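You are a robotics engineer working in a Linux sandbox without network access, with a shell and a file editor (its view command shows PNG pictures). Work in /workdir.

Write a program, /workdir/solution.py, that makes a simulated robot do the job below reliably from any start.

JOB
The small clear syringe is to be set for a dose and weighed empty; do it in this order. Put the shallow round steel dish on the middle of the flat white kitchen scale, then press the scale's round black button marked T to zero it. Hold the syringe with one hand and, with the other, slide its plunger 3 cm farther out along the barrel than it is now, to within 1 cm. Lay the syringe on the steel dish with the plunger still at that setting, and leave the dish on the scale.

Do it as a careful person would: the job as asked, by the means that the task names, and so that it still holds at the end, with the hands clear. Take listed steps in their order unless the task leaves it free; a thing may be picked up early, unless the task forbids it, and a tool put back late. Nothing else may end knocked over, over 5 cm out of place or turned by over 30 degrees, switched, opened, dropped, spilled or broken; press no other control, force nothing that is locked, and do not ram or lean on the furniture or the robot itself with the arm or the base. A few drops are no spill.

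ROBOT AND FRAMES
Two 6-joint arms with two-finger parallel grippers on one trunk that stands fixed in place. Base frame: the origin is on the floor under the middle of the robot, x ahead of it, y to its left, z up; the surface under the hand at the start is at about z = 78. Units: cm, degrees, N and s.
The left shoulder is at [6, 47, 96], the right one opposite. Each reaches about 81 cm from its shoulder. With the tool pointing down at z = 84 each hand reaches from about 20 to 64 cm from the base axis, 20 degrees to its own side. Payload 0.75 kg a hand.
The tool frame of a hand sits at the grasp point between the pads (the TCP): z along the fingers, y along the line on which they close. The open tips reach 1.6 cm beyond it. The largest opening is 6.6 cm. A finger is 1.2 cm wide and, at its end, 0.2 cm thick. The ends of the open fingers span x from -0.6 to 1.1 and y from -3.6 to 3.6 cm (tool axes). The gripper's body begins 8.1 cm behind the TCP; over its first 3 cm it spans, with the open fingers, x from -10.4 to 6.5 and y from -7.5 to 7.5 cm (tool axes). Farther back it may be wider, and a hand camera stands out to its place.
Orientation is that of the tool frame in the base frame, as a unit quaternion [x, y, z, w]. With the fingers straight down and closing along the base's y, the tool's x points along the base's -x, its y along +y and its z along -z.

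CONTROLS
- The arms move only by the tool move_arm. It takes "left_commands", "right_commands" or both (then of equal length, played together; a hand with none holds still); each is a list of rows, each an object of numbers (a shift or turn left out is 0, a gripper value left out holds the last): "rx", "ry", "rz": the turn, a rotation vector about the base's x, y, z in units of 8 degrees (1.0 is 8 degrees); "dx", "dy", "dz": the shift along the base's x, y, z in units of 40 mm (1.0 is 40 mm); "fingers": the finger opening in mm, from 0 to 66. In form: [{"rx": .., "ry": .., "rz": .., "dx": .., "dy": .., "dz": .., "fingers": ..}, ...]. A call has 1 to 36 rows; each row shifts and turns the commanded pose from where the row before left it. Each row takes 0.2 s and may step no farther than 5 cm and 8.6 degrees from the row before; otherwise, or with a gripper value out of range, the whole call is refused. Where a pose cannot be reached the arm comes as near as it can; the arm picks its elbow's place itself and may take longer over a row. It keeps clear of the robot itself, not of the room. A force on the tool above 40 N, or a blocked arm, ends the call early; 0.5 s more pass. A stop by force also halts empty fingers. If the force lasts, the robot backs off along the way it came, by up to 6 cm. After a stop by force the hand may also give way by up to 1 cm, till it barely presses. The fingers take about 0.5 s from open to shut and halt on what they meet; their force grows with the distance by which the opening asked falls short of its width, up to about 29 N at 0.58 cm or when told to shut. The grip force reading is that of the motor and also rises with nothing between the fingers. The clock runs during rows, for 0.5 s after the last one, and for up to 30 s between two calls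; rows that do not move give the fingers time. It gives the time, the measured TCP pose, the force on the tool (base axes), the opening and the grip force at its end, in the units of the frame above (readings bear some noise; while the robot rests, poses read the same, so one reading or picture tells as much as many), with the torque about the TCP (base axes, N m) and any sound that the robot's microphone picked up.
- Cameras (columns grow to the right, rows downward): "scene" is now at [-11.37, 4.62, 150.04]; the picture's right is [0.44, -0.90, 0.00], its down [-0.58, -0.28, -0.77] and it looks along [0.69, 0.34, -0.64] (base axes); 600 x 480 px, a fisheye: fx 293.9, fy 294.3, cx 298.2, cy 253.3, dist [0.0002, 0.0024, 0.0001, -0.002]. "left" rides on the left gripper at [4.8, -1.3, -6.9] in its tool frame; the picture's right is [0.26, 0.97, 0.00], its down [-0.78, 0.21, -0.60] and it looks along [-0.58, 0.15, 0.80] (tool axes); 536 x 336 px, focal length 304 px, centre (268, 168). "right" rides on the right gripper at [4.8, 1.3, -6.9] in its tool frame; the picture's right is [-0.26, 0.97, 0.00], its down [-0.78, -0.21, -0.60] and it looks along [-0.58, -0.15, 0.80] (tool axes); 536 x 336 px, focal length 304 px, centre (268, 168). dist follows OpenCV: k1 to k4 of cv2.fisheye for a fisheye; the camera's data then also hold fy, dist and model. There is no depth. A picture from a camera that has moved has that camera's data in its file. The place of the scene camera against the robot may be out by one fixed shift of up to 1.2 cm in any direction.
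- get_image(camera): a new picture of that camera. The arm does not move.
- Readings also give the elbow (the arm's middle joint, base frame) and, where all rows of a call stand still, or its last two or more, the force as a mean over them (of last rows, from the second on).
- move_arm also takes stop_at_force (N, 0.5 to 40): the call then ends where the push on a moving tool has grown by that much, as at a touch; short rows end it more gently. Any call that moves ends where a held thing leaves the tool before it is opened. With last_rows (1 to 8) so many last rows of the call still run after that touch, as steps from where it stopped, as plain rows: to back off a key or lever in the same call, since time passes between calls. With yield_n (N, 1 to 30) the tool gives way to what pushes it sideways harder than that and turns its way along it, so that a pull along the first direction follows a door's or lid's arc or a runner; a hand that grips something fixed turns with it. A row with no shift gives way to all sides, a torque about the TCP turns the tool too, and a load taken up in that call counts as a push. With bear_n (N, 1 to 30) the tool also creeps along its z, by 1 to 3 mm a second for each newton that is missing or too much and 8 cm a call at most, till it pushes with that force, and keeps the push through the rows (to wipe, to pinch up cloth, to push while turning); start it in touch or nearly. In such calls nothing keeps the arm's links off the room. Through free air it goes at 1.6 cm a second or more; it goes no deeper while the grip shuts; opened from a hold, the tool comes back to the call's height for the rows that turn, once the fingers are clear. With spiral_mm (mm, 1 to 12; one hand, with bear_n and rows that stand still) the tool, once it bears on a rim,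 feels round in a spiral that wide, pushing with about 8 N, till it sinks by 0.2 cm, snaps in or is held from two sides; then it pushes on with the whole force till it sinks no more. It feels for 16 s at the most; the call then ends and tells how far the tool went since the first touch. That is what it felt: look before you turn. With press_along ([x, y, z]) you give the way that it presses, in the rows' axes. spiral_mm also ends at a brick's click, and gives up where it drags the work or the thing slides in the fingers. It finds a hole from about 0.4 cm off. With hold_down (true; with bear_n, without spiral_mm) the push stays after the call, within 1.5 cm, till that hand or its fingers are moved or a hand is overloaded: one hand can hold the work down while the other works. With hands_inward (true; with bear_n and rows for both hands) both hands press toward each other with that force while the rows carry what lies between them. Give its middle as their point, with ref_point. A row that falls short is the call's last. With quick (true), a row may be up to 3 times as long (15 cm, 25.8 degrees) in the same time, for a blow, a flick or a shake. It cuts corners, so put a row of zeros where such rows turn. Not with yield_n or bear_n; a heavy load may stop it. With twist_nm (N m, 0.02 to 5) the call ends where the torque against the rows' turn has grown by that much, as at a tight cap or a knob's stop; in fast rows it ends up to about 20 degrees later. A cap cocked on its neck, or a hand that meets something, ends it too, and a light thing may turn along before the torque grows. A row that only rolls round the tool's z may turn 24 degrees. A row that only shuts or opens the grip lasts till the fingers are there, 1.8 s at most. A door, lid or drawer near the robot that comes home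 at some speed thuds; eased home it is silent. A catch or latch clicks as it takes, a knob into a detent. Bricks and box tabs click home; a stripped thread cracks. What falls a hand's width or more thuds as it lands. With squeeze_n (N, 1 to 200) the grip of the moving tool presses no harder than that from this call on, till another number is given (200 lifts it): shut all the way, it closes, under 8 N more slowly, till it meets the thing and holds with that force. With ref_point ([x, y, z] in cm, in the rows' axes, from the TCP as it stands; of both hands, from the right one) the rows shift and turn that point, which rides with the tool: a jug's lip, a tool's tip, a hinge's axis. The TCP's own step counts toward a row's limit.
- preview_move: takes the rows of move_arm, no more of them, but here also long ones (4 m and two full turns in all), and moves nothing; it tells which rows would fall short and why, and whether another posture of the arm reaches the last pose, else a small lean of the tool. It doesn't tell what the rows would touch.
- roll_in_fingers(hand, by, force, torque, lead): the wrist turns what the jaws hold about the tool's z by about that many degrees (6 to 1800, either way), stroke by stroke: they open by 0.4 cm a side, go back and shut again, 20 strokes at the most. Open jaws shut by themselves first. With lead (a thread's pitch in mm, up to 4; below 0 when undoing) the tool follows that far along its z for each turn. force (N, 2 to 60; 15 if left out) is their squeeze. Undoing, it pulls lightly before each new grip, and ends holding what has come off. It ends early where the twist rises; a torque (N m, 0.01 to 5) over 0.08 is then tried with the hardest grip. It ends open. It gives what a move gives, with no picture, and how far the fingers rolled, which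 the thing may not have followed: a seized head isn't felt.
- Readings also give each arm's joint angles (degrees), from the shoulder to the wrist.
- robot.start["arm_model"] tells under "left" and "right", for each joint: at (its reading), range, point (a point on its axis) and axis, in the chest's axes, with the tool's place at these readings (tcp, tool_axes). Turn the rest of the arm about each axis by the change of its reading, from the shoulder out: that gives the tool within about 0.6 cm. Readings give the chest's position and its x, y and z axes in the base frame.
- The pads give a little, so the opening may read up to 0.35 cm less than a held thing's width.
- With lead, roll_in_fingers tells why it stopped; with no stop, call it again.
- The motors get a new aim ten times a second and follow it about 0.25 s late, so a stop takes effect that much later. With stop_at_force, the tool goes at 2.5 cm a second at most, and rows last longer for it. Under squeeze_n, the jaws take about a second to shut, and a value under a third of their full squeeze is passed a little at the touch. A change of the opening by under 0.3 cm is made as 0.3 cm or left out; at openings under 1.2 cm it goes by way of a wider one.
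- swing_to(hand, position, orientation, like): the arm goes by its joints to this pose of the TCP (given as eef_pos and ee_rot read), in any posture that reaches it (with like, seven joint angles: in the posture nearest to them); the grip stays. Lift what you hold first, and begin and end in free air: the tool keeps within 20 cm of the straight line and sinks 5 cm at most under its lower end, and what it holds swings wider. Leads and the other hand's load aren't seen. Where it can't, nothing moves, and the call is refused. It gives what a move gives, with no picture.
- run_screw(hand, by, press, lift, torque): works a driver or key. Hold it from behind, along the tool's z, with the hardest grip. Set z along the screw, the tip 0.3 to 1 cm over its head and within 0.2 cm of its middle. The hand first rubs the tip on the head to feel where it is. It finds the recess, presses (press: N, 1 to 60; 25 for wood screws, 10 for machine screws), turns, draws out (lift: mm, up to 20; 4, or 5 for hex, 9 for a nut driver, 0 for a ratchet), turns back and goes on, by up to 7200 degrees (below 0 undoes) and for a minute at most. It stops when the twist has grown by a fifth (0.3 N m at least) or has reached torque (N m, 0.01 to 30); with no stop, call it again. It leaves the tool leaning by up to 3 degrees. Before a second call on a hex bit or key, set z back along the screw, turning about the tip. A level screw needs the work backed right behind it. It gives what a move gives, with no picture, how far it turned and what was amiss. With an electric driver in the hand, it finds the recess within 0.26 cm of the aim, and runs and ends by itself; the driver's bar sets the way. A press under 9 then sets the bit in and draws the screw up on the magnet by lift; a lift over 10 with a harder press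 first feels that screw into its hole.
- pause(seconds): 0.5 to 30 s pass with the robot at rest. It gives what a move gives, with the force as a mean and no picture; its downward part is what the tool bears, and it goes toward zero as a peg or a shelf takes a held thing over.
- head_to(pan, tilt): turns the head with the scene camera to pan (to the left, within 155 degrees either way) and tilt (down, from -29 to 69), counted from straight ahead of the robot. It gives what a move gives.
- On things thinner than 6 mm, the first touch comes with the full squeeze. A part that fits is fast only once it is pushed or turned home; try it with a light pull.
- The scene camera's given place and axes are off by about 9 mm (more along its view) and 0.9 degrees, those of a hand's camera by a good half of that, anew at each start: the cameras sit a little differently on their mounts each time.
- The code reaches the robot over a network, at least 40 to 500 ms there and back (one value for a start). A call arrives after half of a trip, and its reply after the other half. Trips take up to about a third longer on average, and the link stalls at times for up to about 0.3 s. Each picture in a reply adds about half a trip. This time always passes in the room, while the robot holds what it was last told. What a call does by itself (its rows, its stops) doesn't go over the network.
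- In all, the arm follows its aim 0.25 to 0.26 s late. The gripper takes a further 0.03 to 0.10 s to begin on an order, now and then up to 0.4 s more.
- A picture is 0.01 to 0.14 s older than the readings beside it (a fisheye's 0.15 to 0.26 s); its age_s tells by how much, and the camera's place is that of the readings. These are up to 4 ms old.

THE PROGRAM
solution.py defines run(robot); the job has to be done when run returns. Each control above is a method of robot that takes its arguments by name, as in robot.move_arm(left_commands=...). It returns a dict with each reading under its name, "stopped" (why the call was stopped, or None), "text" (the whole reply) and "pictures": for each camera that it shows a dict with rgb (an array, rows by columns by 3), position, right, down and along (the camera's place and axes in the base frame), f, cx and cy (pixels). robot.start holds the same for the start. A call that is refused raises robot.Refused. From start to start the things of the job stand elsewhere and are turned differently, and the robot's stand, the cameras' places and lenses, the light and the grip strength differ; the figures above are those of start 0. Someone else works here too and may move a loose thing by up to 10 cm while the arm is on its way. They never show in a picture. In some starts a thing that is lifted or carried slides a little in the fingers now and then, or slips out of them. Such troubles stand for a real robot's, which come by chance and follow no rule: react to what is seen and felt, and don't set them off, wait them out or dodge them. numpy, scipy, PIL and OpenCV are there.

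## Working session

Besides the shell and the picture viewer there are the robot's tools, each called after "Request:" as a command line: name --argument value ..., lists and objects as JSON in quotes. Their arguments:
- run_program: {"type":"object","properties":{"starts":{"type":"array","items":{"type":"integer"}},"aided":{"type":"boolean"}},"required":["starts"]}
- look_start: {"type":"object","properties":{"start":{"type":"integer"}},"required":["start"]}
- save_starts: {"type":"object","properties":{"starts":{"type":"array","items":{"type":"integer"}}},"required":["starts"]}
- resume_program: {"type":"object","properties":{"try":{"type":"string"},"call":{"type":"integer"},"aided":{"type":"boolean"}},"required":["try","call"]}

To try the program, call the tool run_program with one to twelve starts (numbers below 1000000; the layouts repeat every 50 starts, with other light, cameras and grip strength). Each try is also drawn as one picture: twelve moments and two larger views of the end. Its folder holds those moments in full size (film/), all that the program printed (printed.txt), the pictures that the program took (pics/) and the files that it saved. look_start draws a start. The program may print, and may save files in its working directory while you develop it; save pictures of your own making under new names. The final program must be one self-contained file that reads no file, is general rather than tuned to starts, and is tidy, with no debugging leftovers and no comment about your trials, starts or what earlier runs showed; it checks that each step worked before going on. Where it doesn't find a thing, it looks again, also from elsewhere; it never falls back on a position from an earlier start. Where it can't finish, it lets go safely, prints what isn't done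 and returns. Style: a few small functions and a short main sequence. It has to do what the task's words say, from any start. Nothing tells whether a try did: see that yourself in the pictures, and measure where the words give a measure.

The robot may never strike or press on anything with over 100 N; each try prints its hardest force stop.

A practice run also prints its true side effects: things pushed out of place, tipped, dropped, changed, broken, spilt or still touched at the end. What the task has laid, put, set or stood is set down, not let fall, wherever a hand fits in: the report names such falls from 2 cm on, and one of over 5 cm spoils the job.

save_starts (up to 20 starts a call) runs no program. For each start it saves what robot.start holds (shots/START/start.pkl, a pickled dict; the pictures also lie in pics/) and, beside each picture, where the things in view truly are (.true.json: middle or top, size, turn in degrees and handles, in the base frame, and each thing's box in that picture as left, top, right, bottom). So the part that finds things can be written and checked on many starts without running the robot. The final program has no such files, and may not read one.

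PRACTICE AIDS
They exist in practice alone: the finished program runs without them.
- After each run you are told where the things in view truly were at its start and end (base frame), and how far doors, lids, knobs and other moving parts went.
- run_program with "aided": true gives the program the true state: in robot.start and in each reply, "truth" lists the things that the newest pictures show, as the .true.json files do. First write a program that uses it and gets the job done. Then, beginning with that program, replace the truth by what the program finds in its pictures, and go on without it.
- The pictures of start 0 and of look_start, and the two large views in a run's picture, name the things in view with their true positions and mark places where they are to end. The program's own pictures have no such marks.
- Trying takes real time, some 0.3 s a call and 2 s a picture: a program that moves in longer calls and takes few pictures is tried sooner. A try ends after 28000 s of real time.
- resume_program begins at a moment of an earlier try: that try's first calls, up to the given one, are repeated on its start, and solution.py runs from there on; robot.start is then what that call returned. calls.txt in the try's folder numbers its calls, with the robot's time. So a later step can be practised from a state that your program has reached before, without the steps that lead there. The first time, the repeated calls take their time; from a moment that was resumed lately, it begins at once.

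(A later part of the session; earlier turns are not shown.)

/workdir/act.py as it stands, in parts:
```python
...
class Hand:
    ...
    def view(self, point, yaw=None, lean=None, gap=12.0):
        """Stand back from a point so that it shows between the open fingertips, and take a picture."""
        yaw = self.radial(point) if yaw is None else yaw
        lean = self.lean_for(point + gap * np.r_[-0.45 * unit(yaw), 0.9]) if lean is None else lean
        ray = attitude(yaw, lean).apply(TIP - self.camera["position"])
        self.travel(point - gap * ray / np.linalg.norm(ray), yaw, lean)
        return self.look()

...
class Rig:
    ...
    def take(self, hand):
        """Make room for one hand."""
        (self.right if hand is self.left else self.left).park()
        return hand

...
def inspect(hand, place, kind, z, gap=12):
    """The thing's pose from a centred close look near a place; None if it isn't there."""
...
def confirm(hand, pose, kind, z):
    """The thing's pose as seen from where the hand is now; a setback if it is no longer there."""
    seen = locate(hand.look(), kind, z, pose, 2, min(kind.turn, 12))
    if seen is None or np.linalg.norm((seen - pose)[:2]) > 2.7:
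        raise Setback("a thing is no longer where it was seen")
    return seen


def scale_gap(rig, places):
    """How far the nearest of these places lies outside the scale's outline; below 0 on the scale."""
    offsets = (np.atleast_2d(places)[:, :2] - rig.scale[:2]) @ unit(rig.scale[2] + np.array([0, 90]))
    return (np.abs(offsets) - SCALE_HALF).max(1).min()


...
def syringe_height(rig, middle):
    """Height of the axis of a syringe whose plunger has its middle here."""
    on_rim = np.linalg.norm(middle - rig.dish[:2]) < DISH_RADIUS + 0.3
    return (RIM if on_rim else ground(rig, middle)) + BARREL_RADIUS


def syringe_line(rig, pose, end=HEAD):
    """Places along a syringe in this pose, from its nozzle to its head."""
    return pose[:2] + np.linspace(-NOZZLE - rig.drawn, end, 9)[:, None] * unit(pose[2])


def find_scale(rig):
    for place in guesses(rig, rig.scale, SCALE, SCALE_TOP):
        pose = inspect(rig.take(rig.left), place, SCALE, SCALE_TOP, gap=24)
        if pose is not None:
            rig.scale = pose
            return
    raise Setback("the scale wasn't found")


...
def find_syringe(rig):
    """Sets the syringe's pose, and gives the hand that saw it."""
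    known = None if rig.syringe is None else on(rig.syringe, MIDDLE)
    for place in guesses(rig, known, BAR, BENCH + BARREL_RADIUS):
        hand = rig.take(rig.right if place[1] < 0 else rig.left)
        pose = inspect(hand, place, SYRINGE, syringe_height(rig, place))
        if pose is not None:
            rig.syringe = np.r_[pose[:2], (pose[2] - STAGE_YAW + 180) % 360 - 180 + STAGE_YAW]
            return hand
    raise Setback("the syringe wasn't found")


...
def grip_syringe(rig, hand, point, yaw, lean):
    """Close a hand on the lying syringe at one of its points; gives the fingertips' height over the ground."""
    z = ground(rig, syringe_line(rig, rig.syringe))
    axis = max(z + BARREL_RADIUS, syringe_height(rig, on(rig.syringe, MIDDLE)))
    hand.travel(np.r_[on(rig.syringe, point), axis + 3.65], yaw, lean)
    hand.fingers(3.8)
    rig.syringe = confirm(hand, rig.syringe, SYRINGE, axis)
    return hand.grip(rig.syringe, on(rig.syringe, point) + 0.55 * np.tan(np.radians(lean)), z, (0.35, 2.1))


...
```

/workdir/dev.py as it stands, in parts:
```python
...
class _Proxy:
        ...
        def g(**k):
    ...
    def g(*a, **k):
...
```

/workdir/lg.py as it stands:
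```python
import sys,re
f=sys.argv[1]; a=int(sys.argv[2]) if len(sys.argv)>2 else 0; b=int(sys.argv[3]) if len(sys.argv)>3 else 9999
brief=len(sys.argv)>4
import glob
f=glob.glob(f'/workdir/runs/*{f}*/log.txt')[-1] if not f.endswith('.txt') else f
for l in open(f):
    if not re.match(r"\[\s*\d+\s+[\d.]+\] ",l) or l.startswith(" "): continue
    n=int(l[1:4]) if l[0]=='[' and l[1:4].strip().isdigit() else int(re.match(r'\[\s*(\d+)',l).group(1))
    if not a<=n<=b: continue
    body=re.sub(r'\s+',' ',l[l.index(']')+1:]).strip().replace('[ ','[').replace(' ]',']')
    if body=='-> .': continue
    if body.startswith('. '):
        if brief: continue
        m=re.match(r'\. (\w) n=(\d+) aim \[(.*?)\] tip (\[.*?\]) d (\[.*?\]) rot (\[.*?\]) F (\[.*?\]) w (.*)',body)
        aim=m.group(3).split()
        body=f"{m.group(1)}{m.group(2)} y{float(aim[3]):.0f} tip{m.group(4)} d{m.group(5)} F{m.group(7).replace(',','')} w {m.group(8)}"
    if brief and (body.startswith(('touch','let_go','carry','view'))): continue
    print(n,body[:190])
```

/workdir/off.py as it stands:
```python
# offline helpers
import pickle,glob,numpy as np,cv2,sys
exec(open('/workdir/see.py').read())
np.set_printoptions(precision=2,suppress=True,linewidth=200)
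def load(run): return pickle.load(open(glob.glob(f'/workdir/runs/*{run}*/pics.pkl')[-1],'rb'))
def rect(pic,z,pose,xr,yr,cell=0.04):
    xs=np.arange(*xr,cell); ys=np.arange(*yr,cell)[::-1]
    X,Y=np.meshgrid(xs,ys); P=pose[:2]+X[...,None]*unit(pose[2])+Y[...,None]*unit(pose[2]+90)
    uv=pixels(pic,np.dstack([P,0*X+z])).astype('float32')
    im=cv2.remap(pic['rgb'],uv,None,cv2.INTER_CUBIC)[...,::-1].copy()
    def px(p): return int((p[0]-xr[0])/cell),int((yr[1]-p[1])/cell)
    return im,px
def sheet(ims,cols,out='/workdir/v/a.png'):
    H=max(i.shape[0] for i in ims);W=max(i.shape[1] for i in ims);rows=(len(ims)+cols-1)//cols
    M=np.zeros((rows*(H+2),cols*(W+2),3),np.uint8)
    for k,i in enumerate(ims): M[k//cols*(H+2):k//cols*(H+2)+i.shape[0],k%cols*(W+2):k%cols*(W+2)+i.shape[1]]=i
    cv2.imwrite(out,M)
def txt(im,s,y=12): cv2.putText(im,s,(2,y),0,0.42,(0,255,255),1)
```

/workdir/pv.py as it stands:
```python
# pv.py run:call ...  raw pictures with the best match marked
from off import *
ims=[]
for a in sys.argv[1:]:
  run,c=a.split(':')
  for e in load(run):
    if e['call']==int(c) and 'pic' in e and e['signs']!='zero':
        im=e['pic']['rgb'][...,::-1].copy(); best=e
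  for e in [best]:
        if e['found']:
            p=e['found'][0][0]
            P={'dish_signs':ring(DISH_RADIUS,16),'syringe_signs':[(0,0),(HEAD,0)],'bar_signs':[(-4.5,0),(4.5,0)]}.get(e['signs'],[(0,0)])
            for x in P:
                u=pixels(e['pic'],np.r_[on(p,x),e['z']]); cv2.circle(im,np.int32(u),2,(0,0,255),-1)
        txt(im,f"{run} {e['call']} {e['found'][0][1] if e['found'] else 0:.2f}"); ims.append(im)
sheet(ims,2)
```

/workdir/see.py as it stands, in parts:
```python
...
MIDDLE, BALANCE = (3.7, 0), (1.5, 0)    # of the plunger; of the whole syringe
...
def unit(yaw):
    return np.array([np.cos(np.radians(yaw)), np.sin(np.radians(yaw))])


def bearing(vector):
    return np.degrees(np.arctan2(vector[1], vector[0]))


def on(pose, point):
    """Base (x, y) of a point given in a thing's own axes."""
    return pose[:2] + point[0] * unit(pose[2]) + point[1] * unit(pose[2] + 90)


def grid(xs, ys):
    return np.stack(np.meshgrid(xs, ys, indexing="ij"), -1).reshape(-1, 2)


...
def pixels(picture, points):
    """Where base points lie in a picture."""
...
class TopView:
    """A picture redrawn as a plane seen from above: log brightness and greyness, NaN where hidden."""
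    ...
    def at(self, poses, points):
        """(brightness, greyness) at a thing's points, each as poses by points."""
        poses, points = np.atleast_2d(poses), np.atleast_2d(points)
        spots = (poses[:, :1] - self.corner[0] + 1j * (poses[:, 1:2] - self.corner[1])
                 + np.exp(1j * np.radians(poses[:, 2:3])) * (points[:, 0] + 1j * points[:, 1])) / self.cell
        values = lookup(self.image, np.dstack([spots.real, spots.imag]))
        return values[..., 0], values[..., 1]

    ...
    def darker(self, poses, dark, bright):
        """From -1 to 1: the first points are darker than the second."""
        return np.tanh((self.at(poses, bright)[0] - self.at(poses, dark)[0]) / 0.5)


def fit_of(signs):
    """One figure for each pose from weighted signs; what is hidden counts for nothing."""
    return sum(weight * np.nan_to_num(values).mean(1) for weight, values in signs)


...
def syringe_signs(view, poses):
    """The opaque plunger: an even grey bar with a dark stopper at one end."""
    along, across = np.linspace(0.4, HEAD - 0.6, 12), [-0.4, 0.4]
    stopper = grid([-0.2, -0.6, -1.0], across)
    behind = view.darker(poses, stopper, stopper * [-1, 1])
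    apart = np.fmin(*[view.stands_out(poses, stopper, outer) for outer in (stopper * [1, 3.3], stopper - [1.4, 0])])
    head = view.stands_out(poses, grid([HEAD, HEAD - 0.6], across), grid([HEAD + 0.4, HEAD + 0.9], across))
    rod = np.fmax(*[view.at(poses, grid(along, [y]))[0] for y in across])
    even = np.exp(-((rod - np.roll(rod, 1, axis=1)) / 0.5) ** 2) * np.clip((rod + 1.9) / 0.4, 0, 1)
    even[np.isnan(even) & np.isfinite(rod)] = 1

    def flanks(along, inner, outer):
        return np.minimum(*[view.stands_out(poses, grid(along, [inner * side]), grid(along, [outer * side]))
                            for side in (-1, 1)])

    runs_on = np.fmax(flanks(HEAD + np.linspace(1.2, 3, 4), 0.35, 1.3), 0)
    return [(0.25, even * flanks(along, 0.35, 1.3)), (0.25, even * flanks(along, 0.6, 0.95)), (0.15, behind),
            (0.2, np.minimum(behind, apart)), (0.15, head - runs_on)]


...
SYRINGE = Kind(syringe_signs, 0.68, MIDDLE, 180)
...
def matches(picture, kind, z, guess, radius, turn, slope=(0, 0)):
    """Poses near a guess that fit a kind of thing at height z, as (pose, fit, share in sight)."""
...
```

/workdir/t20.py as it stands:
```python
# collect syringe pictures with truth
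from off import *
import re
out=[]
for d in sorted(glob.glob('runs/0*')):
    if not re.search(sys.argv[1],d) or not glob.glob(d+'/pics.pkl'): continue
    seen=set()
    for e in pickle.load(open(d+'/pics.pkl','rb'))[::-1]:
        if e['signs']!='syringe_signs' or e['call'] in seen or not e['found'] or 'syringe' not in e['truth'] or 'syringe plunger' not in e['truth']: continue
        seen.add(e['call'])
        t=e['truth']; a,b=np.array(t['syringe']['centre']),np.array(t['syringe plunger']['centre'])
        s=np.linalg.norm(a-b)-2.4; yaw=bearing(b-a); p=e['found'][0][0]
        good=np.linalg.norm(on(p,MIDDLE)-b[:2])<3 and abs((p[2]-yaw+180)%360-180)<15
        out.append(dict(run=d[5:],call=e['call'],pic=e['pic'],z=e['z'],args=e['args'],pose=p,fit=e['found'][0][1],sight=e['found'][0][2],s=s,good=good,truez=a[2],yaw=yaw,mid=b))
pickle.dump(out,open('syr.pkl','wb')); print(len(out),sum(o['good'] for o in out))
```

```bash
cd /workdir; python3 lg.py 023_start116 491 2000 b | grep -E "locate syringe" | head -50; python3 pv.py 023_start105:637 023_start105:667 023_start105:645 023_start105:675
```

```text
501 locate syringe_signs z=80.65 r=8 [([29.35, 12.59, -37.9], 0.7, 1.0, 0.0), ([35.92, 14.02, 40.29], 0.52, 1.0, 0.0)] 0.6s
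501 locate syringe_signs z=80.65 r=1 [([29.35, 12.58, -37.9], 0.7, 1.0, 0.0)] 0.0s
509 locate syringe_signs z=80.65 r=2 NONE [([29.16, 12.72, -45.91], 0.6, 1.0, 0.0)] 0.0s
521 locate syringe_signs z=80.65 r=8 [([29.21, 12.55, -37.35], 0.66, 1.0, 0.0), ([35.64, 14.22, 38.73], 0.59, 0.85, 0.0)] 0.5s
521 locate syringe_signs z=80.65 r=1 NONE [([29.22, 12.56, -37.4], 0.66, 1.0, 0.0)] 0.0s
530 locate syringe_signs z=78.85 r=8 NONE [([33.57, -26.14, -185.67], 0.53, 1.0, 0.0), ([25.43, -25.29, -5.41], 0.52, 1.0, 0.0)] 0.5s
532 locate syringe_signs z=78.85 r=8 [([34.43, -24.95, -180.67], 0.83, 0.62, 0.0), ([25.35, -24.65, -3.59], 0.68, 0.81, 0.0)] 0.5s
534 locate syringe_signs z=78.85 r=8 [([34.86, -26.76, 167.2], 0.58, 1.0, 0.0), ([25.54, -25.07, -4.06], 0.51, 1.0, 0.0)] 0.5s
534 locate syringe_signs z=78.85 r=1 NONE [([34.86, -26.76, 167.2], 0.58, 1.0, 0.0)] 0.0s
536 locate syringe_signs z=78.85 r=8 [([20.97, 2.67, -107.77], 0.82, 0.28, 0.0), ([19.66, -6.32, 136.15], 0.32, 1.0, 0.0)] 0.5s
538 locate syringe_signs z=78.85 r=8 NONE [([20.82, -8.78, -2.92], 0.41, 1.0, 0.0), ([19.87, -2.72, -90.43], 0.45, 0.75, 0.0)] 0.5s
541 locate syringe_signs z=78.85 r=8 [([30.01, 12.34, -37.29], 0.71, 0.81, 0.0), ([36.06, 5.4, 129.88], 0.47, 1.0, 0.0)] 0.5s
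543 locate syringe_signs z=78.85 r=8 [([29.66, 12.22, -36.18], 0.58, 1.0, 0.0), ([36.69, 14.02, -21.5], 0.75, 0.6, 0.0)] 0.5s
543 locate syringe_signs z=78.85 r=1 NONE [([29.66, 12.22, -36.27], 0.58, 1.0, 0.0)] 0.0s
545 locate syringe_signs z=78.85 r=8 [([30.15, 11.68, -49.34], 0.57, 1.0, 0.0), ([36.2, 12.44, 174.89], 0.47, 1.0, 0.0)] 0.5s
547 locate syringe_signs z=78.85 r=8 [([29.81, 12.15, -35.83], 0.59, 1.0, 0.0), ([36.8, 14.61, 43.45], 0.52, 1.0, 0.0)] 0.5s
547 locate syringe_signs z=78.85 r=1 NONE [([29.82, 12.17, -35.98], 0.59, 1.0, 0.0)] 0.0s
550 locate syringe_signs z=78.85 r=8 NONE [([40.76, -26.28, 174.65], 0.52, 1.0, 0.0), ([37.59, -25.81, 2.02], 0.51, 1.0, 0.0)] 0.5s
552 locate syringe_signs z=78.85 r=8 [([43.84, -24.84, 181.22], 0.82, 0.5, 0.0), ([37.24, -25.18, 3.48], 0.6, 0.68, 0.0)] 0.5s
554 locate syringe_signs z=78.85 r=8 [([37.62, -25.3, 0.6], 0.63, 1.0, 0.0), ([42.43, -25.97, -185.85], 0.57, 1.0, 0.0)] 0.5s
554 locate syringe_signs z=78.85 r=1 NONE [([37.63, -25.28, 0.14], 0.63, 1.0, 0.0)] 0.0s
556 locate syringe_signs z=78.85 r=8 NONE [([40.52, -11.27, 34.04], 0.29, 1.0, 0.0), ([47.83, -6.81, -149.38], 0.26, 1.0, 0.0)] 0.4s
559 locate syringe_signs z=80.65 r=8 [([36.87, 12.68, 28.71], 0.56, 1.0, 0.0), ([40.21, 11.58, 75.88], 0.47, 1.0, 0.0)] 0.5s
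561 locate syringe_signs z=80.65 r=8 NONE [([35.99, 14.14, 35.99], 0.5, 1.0, 0.0), ([39.11, 19.44, -92.72], 0.48, 1.0, 0.0)] 0.4s
563 locate syringe_signs z=83.00 r=8 [([39.73, 24.11, -68.88], 0.57, 1.0, 0.0), ([39.7, 19.42, -154.85], 0.51, 1.0, 0.0)] 0.4s
565 locate syringe_signs z=83.00 r=8 NONE [([39.25, 24.2, -64.29], 0.52, 1.0, 0.0), ([40.28, 13.59, 165.32], 0.58, 0.81, 0.0)] 0.4s
568 locate syringe_signs z=78.85 r=8 [([57.6, -21.7, 13.06], 0.84, 1.0, 0.0), ([46.79, -33.91, 91.76], 0.54, 1.0, 0.0)] 0.5s
570 locate syringe_signs z=78.85 r=8 [([57.63, -21.62, 13.11], 0.73, 1.0, 0.0), ([66.75, -19.72, 17.33], 0.73, 1.0, 0.0)] 0.5s
570 locate syringe_signs z=78.85 r=1 [([57.62, -21.62, 13.12], 0.73, 1.0, 0.0)] 0.0s
578 locate syringe_signs z=78.85 r=2 [([57.95, -21.6, 13.94], 0.7, 0.97, 0.0)] 0.0s
612 locate syringe_signs z=78.85 r=8 [([44.54, -19.7, 14.54], 0.57, 1.0, 0.0), ([53.51, -18.0, -171.48], 0.5, 1.0, 0.0)] 0.4s
612 locate syringe_signs z=78.85 r=1 NONE [([44.54, -19.75, 14.96], 0.57, 1.0, 0.0)] 0.0s
621 locate syringe_signs z=78.85 r=8 [([44.55, -19.66, 12.95], 0.55, 1.0, 0.0), ([53.59, -18.04, -171.75], 0.49, 1.0, 0.0)] 0.4s
621 locate syringe_signs z=78.85 r=1 NONE [([44.53, -19.65, 12.88], 0.55, 1.0, 0.0)] 0.0s
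623 locate syringe_signs z=78.85 r=8 [([33.93, -26.17, -185.59], 0.53, 1.0, 0.0), ([25.37, -25.33, -5.2], 0.53, 1.0, 0.0)] 0.5s
625 locate syringe_signs z=78.85 r=8 NONE [([34.69, -26.73, 168.72], 0.56, 1.0, 0.0), ([39.29, -26.72, 52.57], 0.51, 1.0, 0.0)] 0.4s
627 locate syringe_signs z=78.85 r=8 [([25.33, -24.66, -3.32], 0.71, 0.81, 0.0), ([33.88, -24.95, -181.1], 0.67, 0.78, 0.0)] 0.5s
629 locate syringe_signs z=78.85 r=8 [([34.13, -26.65, 168.89], 0.59, 1.0, 0.0), ([25.47, -25.03, -3.85], 0.49, 1.0, 0.0)] 0.5s
629 locate syringe_signs z=78.85 r=1 NONE [([34.12, -26.65, 168.92], 0.59, 1.0, 0.0)] 0.0s
631 locate syringe_signs z=78.85 r=8 [([20.86, 2.76, -106.2], 0.78, 0.28, 0.0), ([18.99, -5.79, 129.72], 0.34, 0.96, 0.0)] 0.5s
633 locate syringe_signs z=78.85 r=8 NONE [([18.97, -5.15, -71.31], 0.53, 0.6, 0.0), ([20.75, -8.77, -6.47], 0.38, 1.0, 0.0)] 0.4s
636 locate syringe_signs z=78.85 r=8 [([29.98, 12.33, -36.5], 0.7, 0.85, 0.0), ([36.1, 5.39, 130.03], 0.47, 1.0, 0.0)] 0.4s
638 locate syringe_signs z=78.85 r=8 [([36.82, 13.66, -17.81], 0.77, 0.62, 0.0), ([29.66, 12.24, -35.88], 0.58, 1.0, 0.0)] 0.5s
640 locate syringe_signs z=78.85 r=8 NONE [([40.65, 19.62, -125.98], 0.51, 1.0, 0.0), ([36.29, 14.01, 47.31], 0.49, 1.0, 0.0)] 0.5s
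642 locate syringe_signs z=78.85 r=8 [([30.1, 11.63, -49.72], 0.57, 1.0, 0.0), ([35.98, 12.29, 173.24], 0.48, 1.0, 0.0)] 0.5s
644 locate syringe_signs z=78.85 r=8 [([36.91, 12.72, 32.0], 0.77, 0.62, 0.0), ([29.66, 12.22, -34.87], 0.59, 1.0, 0.0)] 0.4s
646 locate syringe_signs z=78.85 r=8 NONE [([40.19, 19.45, -113.67], 0.5, 1.0, 0.0), ([36.35, 13.67, 48.41], 0.49, 1.0, 0.0)] 0.5s
649 locate syringe_signs z=78.85 r=8 [([37.61, -25.72, 0.59], 0.56, 1.0, 0.0), ([42.95, -26.99, 168.99], 0.55, 1.0, 0.0)] 0.4s
651 locate syringe_signs z=78.85 r=8 [([44.7, -19.77, 15.05], 0.73, 1.0, 0.0), ([37.64, -25.46, 1.3], 0.67, 1.0, 0.0)] 0.4s
653 locate syringe_signs z=78.85 r=8 NONE [([44.51, -19.59, 12.89], 0.58, 1.0, 0.0), ([53.46, -17.76, -168.94], 0.48, 1.0, 0.0)] 0.5s
```

View /workdir/v/a.png

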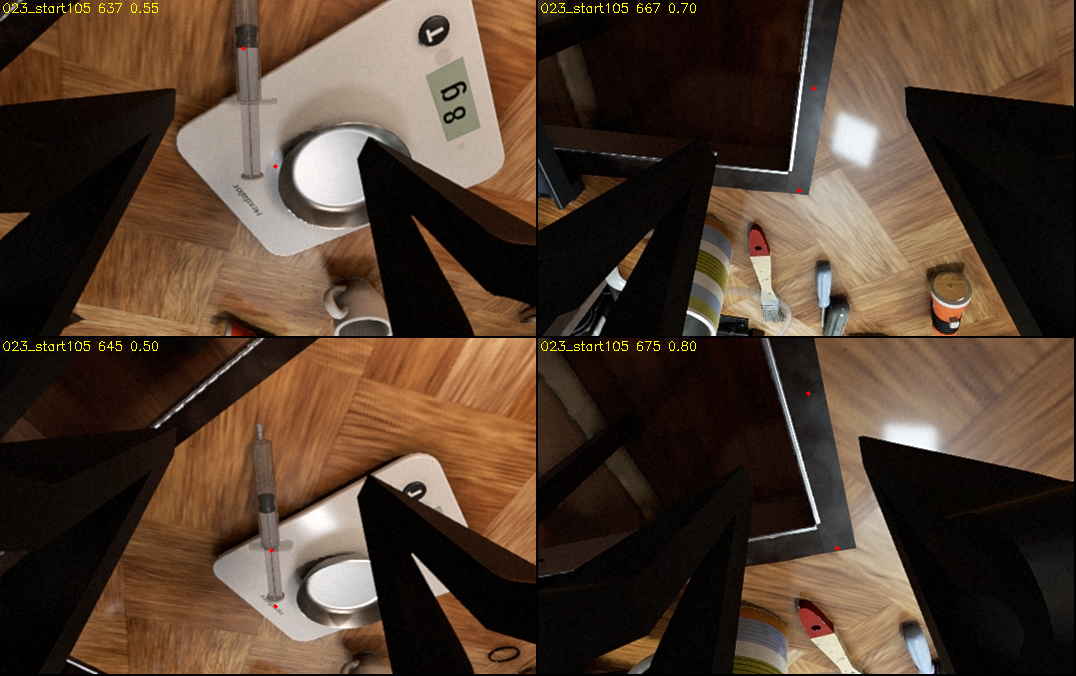

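```bash
cd /workdir; python3 pv.py 023_start116:501 023_start116:509 023_start116:570 023_start116:578 023_start116:532 023_start116:554; cat off.py
```

```text
# offline helpers
import pickle,glob,numpy as np,cv2,sys
exec(open('/workdir/see.py').read())
np.set_printoptions(precision=2,suppress=True,linewidth=200)
def load(run): return pickle.load(open(glob.glob(f'/workdir/runs/*{run}*/pics.pkl')[-1],'rb'))
def rect(pic,z,pose,xr,yr,cell=0.04):
    xs=np.arange(*xr,cell); ys=np.arange(*yr,cell)[::-1]
    X,Y=np.meshgrid(xs,ys); P=pose[:2]+X[...,None]*unit(pose[2])+Y[...,None]*unit(pose[2]+90)
    uv=pixels(pic,np.dstack([P,0*X+z])).astype('float32')
    im=cv2.remap(pic['rgb'],uv,None,cv2.INTER_CUBIC)[...,::-1].copy()
    def px(p): return int((p[0]-xr[0])/cell),int((yr[1]-p[1])/cell)
    return im,px
def sheet(ims,cols,out='/workdir/v/a.png'):
    H=max(i.shape[0] for i in ims);W=max(i.shape[1] for i in ims);rows=(len(ims)+cols-1)//cols
    M=np.zeros((rows*(H+2),cols*(W+2),3),np.uint8)
    for k,i in enumerate(ims): M[k//cols*(H+2):k//cols*(H+2)+i.shape[0],k%cols*(W+2):k%cols*(W+2)+i.shape[1]]=i
    cv2.imwrite(out,M)
def txt(im,s,y=12): cv2.putText(im,s,(2,y),0,0.42,(0,255,255),1)
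```

View /workdir/v/a.png

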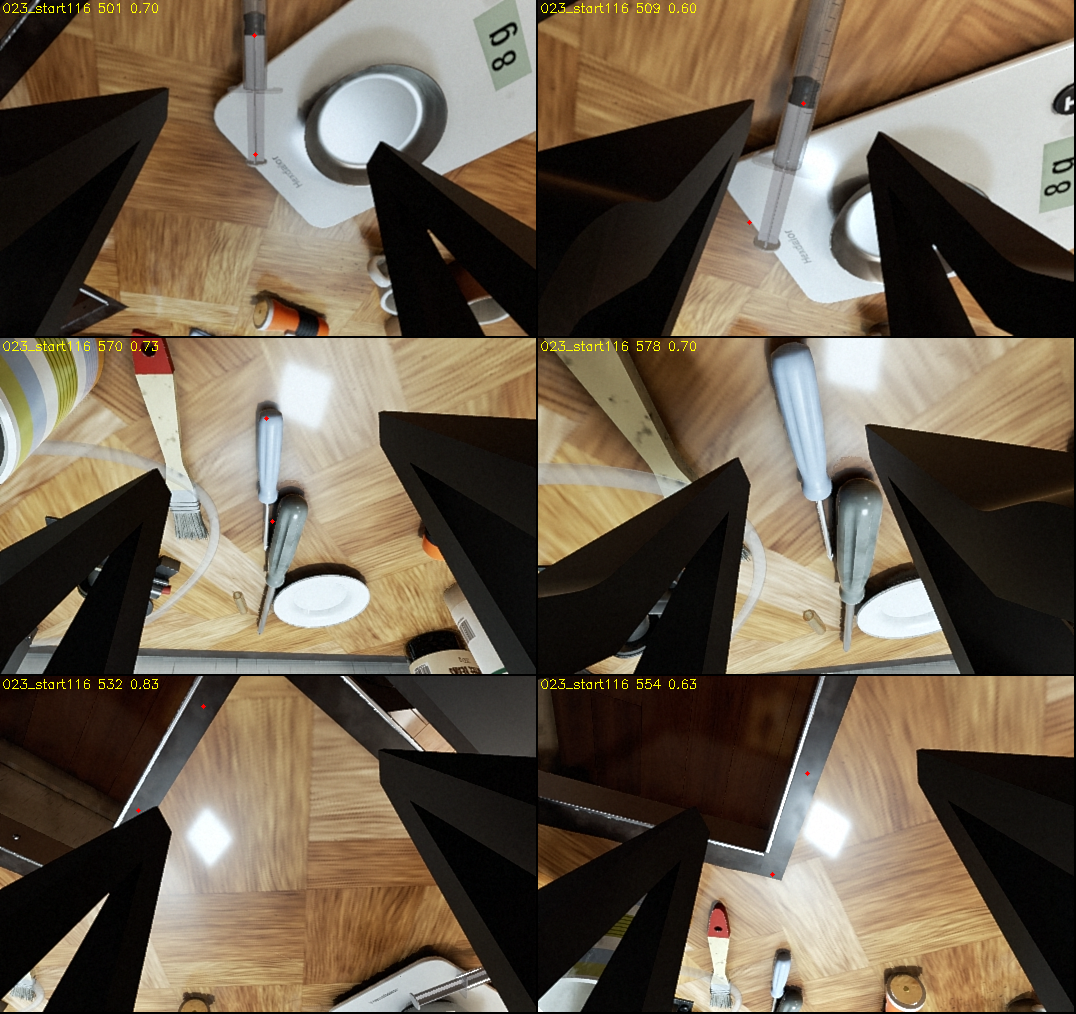

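```bash
cd /workdir; python3 t20.py '0(1[4-9]|2[0-3])_' ; cat > t40.py <<'E'
from off import *
A=pickle.load(open('syr.pkl','rb'))
rows=[]
for e in A:
    p=e['pose']; v=TopView(e['pic'],e['z'],p,15)
    fit=fit_of(syringe_signs(v,p))[0]
    if e['sight']<0.8 or fit<0.52: continue
    across=[-0.4,0.4]; stopper=grid([-0.2,-0.6,-1.0],across)
    m=lambda x: np.nanmean(x) if np.isfinite(x).any() else np.nan
    dfl=m(np.fmin(v.darker(p,stopper,stopper*[1,3.3]),1))
    dfront=m(v.darker(p,stopper,stopper-[1.6,0]))
    L,G=v.at(p,stopper)
    rl,rg=v.at(p,grid(np.linspace(.4,8,10),[0]))
    fl=[m(v.at(p,grid(np.linspace(.4,8,10),[s*2.0]))[0]) for s in (-1,1)]
    far=np.linalg.norm(on(p,MIDDLE)-e['mid'][:2])
    rows.append((e['good'],far,fit,dfl,dfront,m(L),m(G),m(rl),m(rg),min(fl),e['z'],e['run'],e['call'],e['args'][1]))
names='fit dflank dfront stopL stopG rodL rodG minflank'.split()
T=np.array([r[2:10] for r in rows if r[0] and r[10]<79]); T2=np.array([r[2:10] for r in rows if r[0] and r[10]>79])
print(len(T),len(T2),names)
for q in (0,1,5,50,95,99,100): print(q,np.nanpercentile(T,q,axis=0),np.nanpercentile(T2,q,axis=0))
for r in rows:
    if not r[0] and r[1]>8 and r[2]>0.6: print(r[11],r[12],r[13],np.array(r[2:10]))
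E
python3 t40.py
```

```text
1311 857
496 158 ['fit', 'dflank', 'dfront', 'stopL', 'stopG', 'rodL', 'rodG', 'minflank']
0 [ 0.56 -0.68 -0.09 -2.01 -0.35 -1.28 -0.22 -1.61] [ 0.56  0.1  -0.11 -1.86 -0.28 -1.13 -0.24 -1.29]
1 [ 0.57 -0.37  0.24 -1.91 -0.31 -1.16 -0.19 -1.27] [ 0.57  0.23  0.74 -1.81 -0.27 -1.04 -0.24 -1.13]
5 [ 0.67 -0.21  0.45 -1.84 -0.24 -1.1  -0.15 -1.19] [ 0.59  0.47  0.81 -1.77 -0.22 -1.   -0.16 -0.92]
50 [ 0.87  0.64  0.76 -1.56 -0.1  -0.84 -0.01 -0.91] [ 0.73  0.97  0.93 -1.56 -0.14 -0.76 -0.06 -0.6 ]
95 [ 0.94  0.92  0.91 -1.2   0.03 -0.52  0.09 -0.49] [ 0.85  0.99  0.97 -1.31 -0.   -0.54  0.06 -0.37]
99 [ 0.96  0.97  0.96 -1.05  0.08 -0.44  0.13 -0.36] [ 0.87  0.99  0.98 -1.22  0.01 -0.43  0.09 -0.35]
100 [ 0.97  0.98  0.98 -0.89  0.13 -0.39  0.16 -0.26] [ 0.87  0.99  0.99 -0.94  0.04 -0.37  0.1  -0.34]
015_start37 248 8 [ 0.62  0.46 -0.39 -1.49  0.03 -1.21  0.13 -2.72]
023_start105 935 2 [ 0.75  0.72   nan -2.12 -0.21 -1.5  -0.03 -2.32]
023_start105 927 1 [ 0.72 -0.07 -0.45 -1.35  0.04 -0.97  0.09 -2.1 ]
023_start105 897 2 [ 0.76  0.14   nan -2.03 -0.23 -1.46 -0.04 -2.21]
023_start105 889 1 [ 0.71 -0.01 -0.42 -1.32  0.04 -0.93  0.08 -2.13]
023_start105 859 2 [ 0.76  0.09 -0.29 -2.04 -0.22 -1.46 -0.03 -2.25]
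023_start105 851 1 [ 0.73  0.31 -0.42 -1.34  0.03 -0.89  0.09 -2.12]
023_start105 822 2 [ 0.78  0.8  -0.17 -2.03 -0.2  -1.41 -0.03 -2.26]
023_start105 814 1 [ 0.71 -0.05 -0.45 -1.41  0.03 -0.99  0.08 -2.12]
023_start105 784 2 [ 0.75  0.94 -0.13 -2.05 -0.22 -1.43 -0.03 -2.24]
023_start105 776 1 [ 0.72  0.13 -0.47 -1.39  0.04 -0.97  0.09 -2.23]
023_start105 748 2 [ 0.79  0.19   nan -2.02 -0.2  -1.39 -0.02 -2.21]
023_start105 740 1 [ 0.71 -0.08 -0.49 -1.35  0.05 -0.99  0.09 -2.11]
023_start105 712 2 [ 0.78  0.08   nan -2.05 -0.23 -1.46 -0.03 -2.27]
023_start105 704 1 [ 0.72 -0.04 -0.43 -1.47  0.03 -1.06  0.08 -2.27]
023_start105 675 2 [ 0.79  0.43 -0.43 -2.   -0.15 -1.42 -0.01 -2.24]
023_start105 667 1 [ 0.7  -0.15 -0.52 -1.27  0.07 -0.96  0.1  -2.22]
023_start116 1126 1 [ 0.6   0.94  0.92 -1.5  -0.25 -0.17  0.14 -0.24]
023_start116 1104 8 [ 0.67  0.97  0.96 -1.49 -0.12 -0.15  0.13 -0.21]
023_start116 1100 8 [ 0.71  0.96  0.97 -1.43 -0.11 -0.14  0.14 -0.33]
023_start116 1034 1 [ 0.6   0.92  0.89 -1.4  -0.18 -0.15  0.14 -0.23]
023_start116 1032 8 [ 0.68  0.98  0.97 -1.47 -0.14 -0.1   0.15 -0.21]
023_start116 1028 8 [ 0.73  0.93  0.93 -1.44 -0.11 -0.2   0.15 -0.43]
023_start116 962 8 [ 0.67  0.97  0.96 -1.5  -0.17 -0.17  0.16 -0.27]
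023_start116 958 8 [ 0.72  0.98  0.98 -1.52 -0.11 -0.18  0.13 -0.38]
023_start116 887 1 [ 0.6   0.92  0.9  -1.38 -0.2  -0.11  0.13 -0.19]
023_start116 885 8 [ 0.67  0.98  0.97 -1.48 -0.14 -0.1   0.15 -0.21]
023_start116 881 8 [ 0.72  0.95  0.96 -1.59 -0.15 -0.2   0.15 -0.43]
023_start116 830 1 [ 0.62  0.94  0.92 -1.45 -0.15 -0.18  0.14 -0.25]
023_start116 810 8 [ 0.68  0.97  0.96 -1.55 -0.13 -0.23  0.15 -0.31]
023_start116 808 8 [ 0.61  0.94  0.92 -1.43 -0.24 -0.12  0.13 -0.18]
023_start116 806 8 [ 0.72  0.96  0.97 -1.56 -0.13 -0.2   0.14 -0.4 ]
023_start116 728 1 [ 0.61  0.93  0.92 -1.5  -0.26 -0.19  0.14 -0.25]
023_start116 726 8 [ 0.67  0.96  0.96 -1.58 -0.18 -0.25  0.14 -0.33]
023_start116 722 8 [ 0.72  0.95  0.95 -1.46 -0.1  -0.2   0.14 -0.41]
023_start116 657 1 [ 0.61  0.94  0.91 -1.55 -0.25 -0.23  0.13 -0.29]
023_start116 655 8 [ 0.68  0.95  0.95 -1.51 -0.16 -0.21  0.14 -0.29]
023_start116 651 8 [ 0.73  0.96  0.95 -1.51 -0.09 -0.23  0.15 -0.4 ]
023_start116 570 1 [ 0.73  0.91  0.89 -1.06 -0.08 -0.38  0.1  -0.6 ]
023_start116 568 8 [ 0.84  0.94  0.93 -1.25 -0.11 -0.58  0.18 -0.77]
023_start116 554 1 [ 0.63 -0.28 -0.59 -0.69  0.12 -0.38  0.12 -1.87]
023_start133 773 1 [ 0.61  0.19  0.32 -2.92 -0.45 -1.09  0.02 -2.31]
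023_start133 277 1 [ 0.61 -0.34 -0.57 -0.74  0.06 -0.55  0.06 -2.2 ]
```

```bash
cd /workdir; cat > t41.py <<'E'
import glob,re
for d in sorted(glob.glob('runs/0*')):
    if not re.search('0(1[6-9]|2\d)_',d): continue
    try: L=open(d+'/log.txt').read().split('\n')
    except: continue
    i=next((k for k,l in enumerate(L) if ' find_syringe' in l),None)
    if i is None: continue
    j=next((k for k,l in enumerate(L) if k>i and ' measure' in l),None)
    k2=next((k for k,l in enumerate(L) if k>j and ' stage_syringe' in l),None)
    fits=[re.findall(r'\], ([\d.]+), ([\d.]+),',l)[0][0] for l in L[i:j] if 'locate syringe' in l and '[(' in l]
    rd=[re.sub(r'.*-> ','',L[k+1]) for k in range(j,k2) if 'plunger_setting' in L[k]]
    print(d[5:],fits,rd,'FAIL' if any('SETBACK' in l for l in L[j:k2]) else '')
E
python3 t41.py
```

```text
016_start50 ['0.83', '0.83'] ['1.00', '0.95', '0.95', '1.10', '1.10', '0.95'] 
016_start52 ['0.85', '0.85'] ['1.05', 'nan', '1.05', 'nan', 'nan', '1.10', '1.05'] 
016_start54 ['0.83', '0.78', '0.79'] ['1.05', '1.00', '1.05', '0.95', '1.05', '1.00'] 
016_start56 ['0.8', '0.8'] ['1.10', '0.95', '1.10', '1.10', '1.15', '1.05'] 
016_start62 ['0.82', '0.82'] ['1.10', '1.00', '1.00', '1.05', '1.10', '1.00'] 
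016_start65 ['0.6', '0.53', '0.79', '0.79'] ['1.00', '0.95', '1.00', 'nan', '1.15', '1.00'] 
016_start82 ['0.83', '0.83'] ['1.30', '1.45', 'nan', '1.50', 'nan', '1.15'] 
016_start88 ['0.83', '0.84', '0.84'] ['1.15', '1.10', 'nan', '1.05', '1.20', '1.10'] 
017_start37 ['0.89', '0.89'] ['1.00', '1.15'] 
017_start38 ['0.84', '0.84'] ['1.00', '1.10'] 
017_start39 ['0.8', '0.8'] ['nan', '1.05', 'nan', '1.15'] 
017_start71 ['0.8', '0.8'] ['0.85', '1.00'] 
018_start71 ['0.78', '0.81', '0.81'] ['0.85', '1.05'] 
018_start84 ['0.84', '0.78', '0.78'] ['nan', '1.15', '1.05'] 
022_start105 ['0.88', '0.81', '0.81'] ['0.95', '0.90'] 
022_start116 ['0.82', '0.82'] ['nan', '1.10', 'nan', '1.10'] 
022_start133 ['0.88', '0.87', '0.87'] ['1.05', '1.05'] 
023_start105 ['0.87', '0.81', '0.81'] ['0.90', '0.90'] 
023_start116 ['0.82', '0.82'] ['nan', '1.10', 'nan', '1.10'] 
023_start133 ['0.88', '0.86', '0.86'] ['1.05', '1.05'] /workdir/t41.py:3: SyntaxWarning: invalid escape sequence '\d'
  if not re.search('0(1[6-9]|2\d)_',d): continue
```

```bash
cd /workdir; cat > t42.py <<'E'
from off import *
import re
seen=set(); out=[]
for d in sorted(glob.glob('runs/02[0-3]*')):
    if not glob.glob(d+'/pics.pkl'): continue
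    per={}
    for e in pickle.load(open(d+'/pics.pkl','rb')):
        if e['signs']!='syringe_signs' or (d,e['call']) in seen or 'syringe' not in e['truth'] or 'syringe plunger' not in e['truth']: continue
        seen.add((d,e['call']))
        t=e['truth']; a,b=np.array(t['syringe']['centre']),np.array(t['syringe plunger']['centre'])
        if max(a[2],b[2])<79.3 or min(a[2],b[2])>82.3: continue
        u=(b-a)/np.linalg.norm(b-a)
        ends=np.array([b-4.5*u,b+4.5*u]); px=pixels(e['pic'],ends)
        if not ((px>0)&(px<[536,336])).all() or np.linalg.norm(e['pic']['position']-b)>27: continue
        key=tuple(np.round(b/1.5))
        per[key]=per.get(key,0)+1
        if per[key]>6: continue
        out.append(dict(run=d[5:],call=e['call'],pic=e['pic'],a=a,b=b,u=u,z=e['z'],r=e['args'][1]))
pickle.dump(out,open('tilt.pkl','wb')); print(len(out))
for e in out:
    u,b=e['u'],e['b']; yaw=bearing(u); g=np.r_[b[:2]-3.7*unit(yaw),yaw]
    res=[]
    sl=u[2]/np.hypot(*u[:2])
    for z,s in ((e['z'],(0,0)),(79.75,(0,0)),(b[2]-3.7*u[2],sl*unit(yaw))):
        p,f,si=max(matches(e['pic'],SYRINGE,z,g,4,36,s),key=lambda m:m[1]*np.sqrt(m[2]))
        res.append(f"{f:.2f}/{si:.1f} {np.linalg.norm(p[:2]-g[:2]):.1f} {p[2]-yaw:4.0f}")
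    print(e['run'],e['call'],e['r'],f"z {e['z']:.1f} b{b} sl {sl:.2f}",' | '.join(res))
E
python3 t42.py
```

```text
32
022_start116 248 8 z 80.6 b[39.   5.2 80.7] sl 0.02 0.85/1.0 0.7   -1 | 0.83/1.0 0.6   -0 | 0.86/1.0 0.8   -1
022_start116 549 8 z 80.6 b[36.8  7.9 80.7] sl 0.02 0.85/1.0 0.9   -2 | 0.85/1.0 0.9    0 | 0.85/1.0 1.0   -1
022_start133 245 8 z 80.6 b[40.1  6.9 81.8] sl 0.11 0.78/1.0 1.1    1 | 0.67/1.0 1.1    2 | 0.88/1.0 1.2   -0
022_start133 253 2 z 80.6 b[40.1  6.9 81.8] sl 0.11 0.70/1.0 1.1    1 | 0.59/1.0 1.6    4 | 0.91/1.0 1.1   -0
022_start133 286 8 z 78.8 b[30.7 -3.8 80.1] sl 0.12 0.84/1.0 1.6    2 | 0.77/1.0 1.1    2 | 0.85/1.0 1.1   -1
022_start133 288 4 z 78.8 b[30.7 -3.8 80.1] sl 0.12 0.88/1.0 0.8    2 | 0.95/1.0 0.9    2 | 0.96/1.0 1.0   -0
022_start133 290 4 z 78.8 b[30.7 -3.8 80.1] sl 0.12 0.88/1.0 0.9    2 | 0.95/1.0 0.8    3 | 0.92/1.0 1.0   -0
022_start133 440 8 z 80.6 b[38.6  5.9 80.7] sl 0.02 0.87/1.0 1.3   -0 | 0.87/1.0 1.3    0 | 0.87/1.0 1.3   -1
022_start133 505 8 z 80.6 b[38.3  6.1 80.6] sl 0.00 0.87/1.0 1.4   -0 | 0.85/1.0 1.4   -0 | 0.87/1.0 1.4   -0
022_start133 513 2 z 80.6 b[38.3  6.1 80.6] sl 0.00 0.85/0.8 1.1   -1 | 0.78/0.9 1.0   -1 | 0.83/0.8 1.1   -2
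023_start105 488 8 z 78.8 b[31.9  0.9 80.1] sl 0.12 0.85/1.0 0.8    2 | 0.83/1.0 0.8    2 | 0.78/1.0 1.0   -1
023_start105 491 4 z 78.8 b[31.9  0.9 80.1] sl 0.12 0.78/0.7 1.0    3 | 0.85/0.7 0.5    2 | 0.81/0.7 0.6   -0
023_start105 493 4 z 78.8 b[31.9  0.9 80.1] sl 0.12 0.78/0.9 1.2    4 | 0.82/0.9 0.6    4 | 0.80/0.9 0.6   -0
023_start105 495 4 z 78.8 b[31.9  0.9 80.1] sl 0.12 0.86/0.6 1.0    3 | 0.84/0.6 0.6    2 | 0.83/0.6 0.6   -1
023_start105 637 8 z 80.6 b[38.3  7.9 81.1] sl 0.22 0.60/1.0 0.8   -2 | 0.55/1.0 0.7   -3 | 0.61/1.0 0.8   -1
023_start105 645 8 z 78.8 b[38.3  7.9 81.1] sl 0.22 0.53/1.0 1.0   -0 | 0.51/1.0 4.7    4 | 0.64/1.0 0.2   -2
023_start105 660 8 z 78.8 b[38.3  7.9 81.1] sl 0.22 0.35/0.9 2.1  -27 | 0.36/0.9 2.2  -24 | 0.37/0.8 2.3  -15
023_start116 254 8 z 80.6 b[38.9  5.3 80.7] sl 0.02 0.86/1.0 0.7   -0 | 0.83/1.0 0.3    0 | 0.86/1.0 0.7   -1
023_start116 501 8 z 80.6 b[33.2  9.9 81.1] sl 0.22 0.70/1.0 1.0   -1 | 0.65/1.0 0.7   -1 | 0.75/1.0 1.1   -0
023_start116 509 2 z 80.6 b[33.2  9.9 81.1] sl 0.22 0.60/1.0 1.2   -9 | 0.60/1.0 0.6  -10 | 0.70/1.0 0.9   -0
023_start116 521 8 z 80.6 b[33.2  9.9 81.1] sl 0.22 0.66/1.0 1.1   -0 | 0.60/1.0 0.7   -0 | 0.74/1.0 0.8   -1
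023_start116 541 8 z 78.8 b[33.2  9.9 81.1] sl 0.22 0.71/0.8 0.3   -0 | 0.79/0.7 0.6    2 | 0.82/0.7 1.0    0
023_start116 543 8 z 78.8 b[33.2  9.9 81.1] sl 0.22 0.58/1.0 0.6    1 | 0.60/1.0 0.8   -8 | 0.74/1.0 0.9   -0
023_start116 545 8 z 78.8 b[33.2  9.9 81.1] sl 0.22 0.57/1.0 0.5  -12 | 0.57/1.0 0.6   -9 | 0.72/1.0 0.8    0
023_start133 519 8 z 80.6 b[38.8 10.  80.7] sl 0.02 0.79/1.0 1.3   -0 | 0.77/1.0 1.4   -0 | 0.79/1.0 1.4   -0
023_start133 539 8 z 80.6 b[38.8 10.  80.7] sl 0.02 0.80/1.0 1.3   -0 | 0.77/1.0 1.4   -0 | 0.79/1.0 1.4   -1
023_start133 559 8 z 80.6 b[38.8 10.  80.7] sl 0.02 0.79/1.0 1.4   -0 | 0.76/1.0 1.4   -0 | 0.78/1.0 1.4   -1
023_start133 760 8 z 83.0 b[35.1  9.  79.8] sl 0.10 0.41/1.0 6.0   24 | 0.66/0.7 1.5   -1 | 0.48/0.9 5.0  -33
023_start133 762 8 z 83.0 b[35.1  9.  79.8] sl 0.10 0.81/0.4 2.6   -9 | 0.88/0.5 1.6    2 | 0.89/0.5 1.4    1
023_start133 784 8 z 78.8 b[35.1  9.  79.8] sl 0.10 0.75/0.7 1.6    2 | 0.81/0.7 1.5    2 | 0.79/0.8 1.6   -2
023_start133 786 8 z 78.8 b[35.1  9.  79.8] sl 0.10 0.84/1.0 1.4    2 | 0.86/1.0 1.4    2 | 0.87/1.0 1.4   -0
023_start133 794 2 z 78.8 b[35.1  9.  79.8] sl 0.10 0.69/1.0 1.2    1 | 0.73/1.0 1.4    1 | 0.78/1.0 1.4   -1
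```

```bash
cd /workdir; cp see.py see_v6.py; cp act.py act_v6.py; python3 - <<'E'
s=open('see.py').read()
s=s.replace("""    even[np.isnan(even) & np.isfinite(rod)] = 1
""","""    even[np.isnan(even) & np.isfinite(rod)] = 1
    for side in (-2, 2):    # the rim of a black recess is no plunger
        black = np.mean(view.at(poses, grid(along, [side]))[0] < -1.9, axis=1, keepdims=True)
        even *= np.clip(2 - 3 * black, 0, 1)
""")
open('see.py','w').write(s)
a=open('act.py').read()
a=a.replace('''def find_scale(rig):''','''def syringe_kind(rig):
    """What to look for where the syringe was left: on or by the scale it may lie tipped, and stands out less."""
    if scale_gap(rig, syringe_line(rig, rig.syringe)) > 1.5:
        return SYRINGE
    return SYRINGE._replace(least=0.58, planes=[(0, tip * unit(rig.syringe[2])) for tip in (-0.2, 0, 0.2)])


def find_scale(rig):''')
a=a.replace('''        hand = rig.take(rig.right if place[1] < 0 else rig.left)
        pose = inspect(hand, place, SYRINGE, syringe_height(rig, place))
''','''        away = np.inf if known is None else np.linalg.norm(place - known)
        if rig.wanted is not None and away > 25:
            continue
        hand = rig.take(rig.right if place[1] < 0 else rig.left)
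        pose = inspect(hand, place, syringe_kind(rig) if away < 1 else SYRINGE, syringe_height(rig, place))
''')
a=a.replace("confirm(hand, rig.syringe, SYRINGE, axis)","confirm(hand, rig.syringe, syringe_kind(rig), axis)")
open('act.py','w').write(a)
E
cat > t43.py <<'E'
from off import *
A=pickle.load(open('syr.pkl','rb'))
d=[]
for e in A:
    if e['sight']<0.8: continue
    far=np.linalg.norm(on(e['pose'],MIDDLE)-e['mid'][:2])
    if e['good']:
        v=TopView(e['pic'],e['z'],e['pose'],15); new=fit_of(syringe_signs(v,e['pose']))[0]
        ns={}; 
        d.append((new,e))
    elif far>8 and e['fit']>0.62 and e['args'][1]==8:
        p,fit,s=max(matches(e['pic'],SYRINGE,e['z'],*e['args'][:3]),key=lambda m:m[1]*np.sqrt(m[2]))
        print(e['run'],e['call'],'old',e['pose'],round(e['fit'],2),'new',p,round(fit,2),round(s,2))
old={}; exec(open('see_v6.py').read(),old)
ch=[(new-old['fit_of'](old['syringe_signs'](old['TopView'](e['pic'],e['z'],e['pose'],15),e['pose']))[0],e['run'],e['call']) for new,e in d]
print(len(ch),sorted(ch)[:6])
E
python3 t43.py
```

```text
014_start32 296 old [ 29.47 -17.21  90.4 ] 0.64 new [ 28.19 -11.09  16.75] 0.64 0.5
015_start37 248 old [ 24.02 -12.78 -89.5 ] 0.65 new [ 22.73 -12.49 -24.95] 0.54 0.75
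015_start38 351 old [ 24.98 -18.24  90.07] 0.67 new [ 23.5  -11.6  -13.71] 0.61 0.62
015_start39 296 old [ 29.95  -8.97 -90.08] 0.66 new [ 28.46 -10.18 -15.53] 0.66 0.52
022_start105 436 old [ 36.99 -30.64  -0.94] 0.65 new [ 35.59 -30.3   30.01] 0.48 1.0
022_start105 412 old [ 33.47 -30.76  -1.19] 0.65 new [  38.29  -27.22 -150.29] 0.47 1.0
022_start105 410 old [ 28.55 -31.06   0.35] 0.66 new [  35.79  -27.11 -148.26] 0.49 1.0
022_start105 325 old [ 33.41 -30.78  -1.25] 0.66 new [  38.32  -27.21 -149.96] 0.46 1.0
022_start105 323 old [ 28.63 -30.98  -0.1 ] 0.66 new [  35.78  -27.18 -149.38] 0.5 1.0
023_start116 1104 old [ 44.52 -19.61  15.43] 0.68 new [ 44.52 -19.61  15.43] 0.68 1.0
023_start116 1100 old [ 44.51 -19.71  14.49] 0.71 new [ 44.51 -19.71  14.49] 0.71 1.0
023_start116 1082 old [ 25.33 -24.6   -3.4 ] 0.71 new [ 24.2  -23.89 122.87] 0.48 0.83
023_start116 1032 old [ 44.36 -19.53  13.02] 0.68 new [ 44.36 -19.53  13.02] 0.68 1.0
023_start116 1028 old [ 44.49 -19.66  13.56] 0.73 new [ 44.49 -19.66  13.56] 0.73 1.0
023_start116 1008 old [  34.4   -25.44 -185.2 ] 0.71 new [ 24.19 -23.88 122.29] 0.48 0.83
023_start116 962 old [ 44.26 -19.54  13.06] 0.67 new [ 44.26 -19.54  13.06] 0.67 1.0
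023_start116 958 old [ 44.54 -19.84  17.55] 0.72 new [ 44.54 -19.84  17.55] 0.72 1.0
023_start116 936 old [  34.42  -25.47 -185.82] 0.68 new [ 24.21 -23.92 122.21] 0.57 0.73
023_start116 885 old [ 44.43 -19.56  13.37] 0.67 new [ 44.43 -19.56  13.37] 0.67 1.0
023_start116 881 old [ 44.4  -19.66  13.85] 0.72 new [ 44.4  -19.66  13.85] 0.72 1.0
023_start116 859 old [ 25.29 -24.76  -0.06] 0.68 new [ 24.19 -23.85 122.01] 0.51 0.77
023_start116 810 old [ 44.48 -19.62  14.6 ] 0.68 new [ 44.48 -19.62  14.6 ] 0.68 1.0
023_start116 806 old [ 44.51 -19.64  14.62] 0.72 new [ 44.51 -19.64  14.62] 0.72 1.0
023_start116 726 old [ 44.43 -19.67  15.44] 0.68 new [ 44.43 -19.67  15.44] 0.68 1.0
023_start116 722 old [ 44.52 -19.67  14.27] 0.72 new [ 44.52 -19.67  14.27] 0.72 1.0
023_start116 655 old [ 44.48 -19.68  15.7 ] 0.68 new [ 44.48 -19.68  15.7 ] 0.68 1.0
023_start116 651 old [ 44.7  -19.77  15.05] 0.73 new [ 44.7  -19.77  15.05] 0.73 1.0
023_start116 627 old [ 25.33 -24.66  -3.32] 0.71 new [ 24.18 -23.88 119.36] 0.43 0.96
023_start116 568 old [ 57.6  -21.7   13.06] 0.84 new [ 57.6  -21.7   13.06] 0.84 1.0
662 [(np.float32(-0.1170603), '023_start133', 814), (np.float32(0.0), '014_start32', 103), (np.float32(0.0), '014_start32', 145), (np.float32(0.0), '014_start32', 189), (np.float32(0.0), '014_start32', 191), (np.float32(0.0), '014_start32', 193)]
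```

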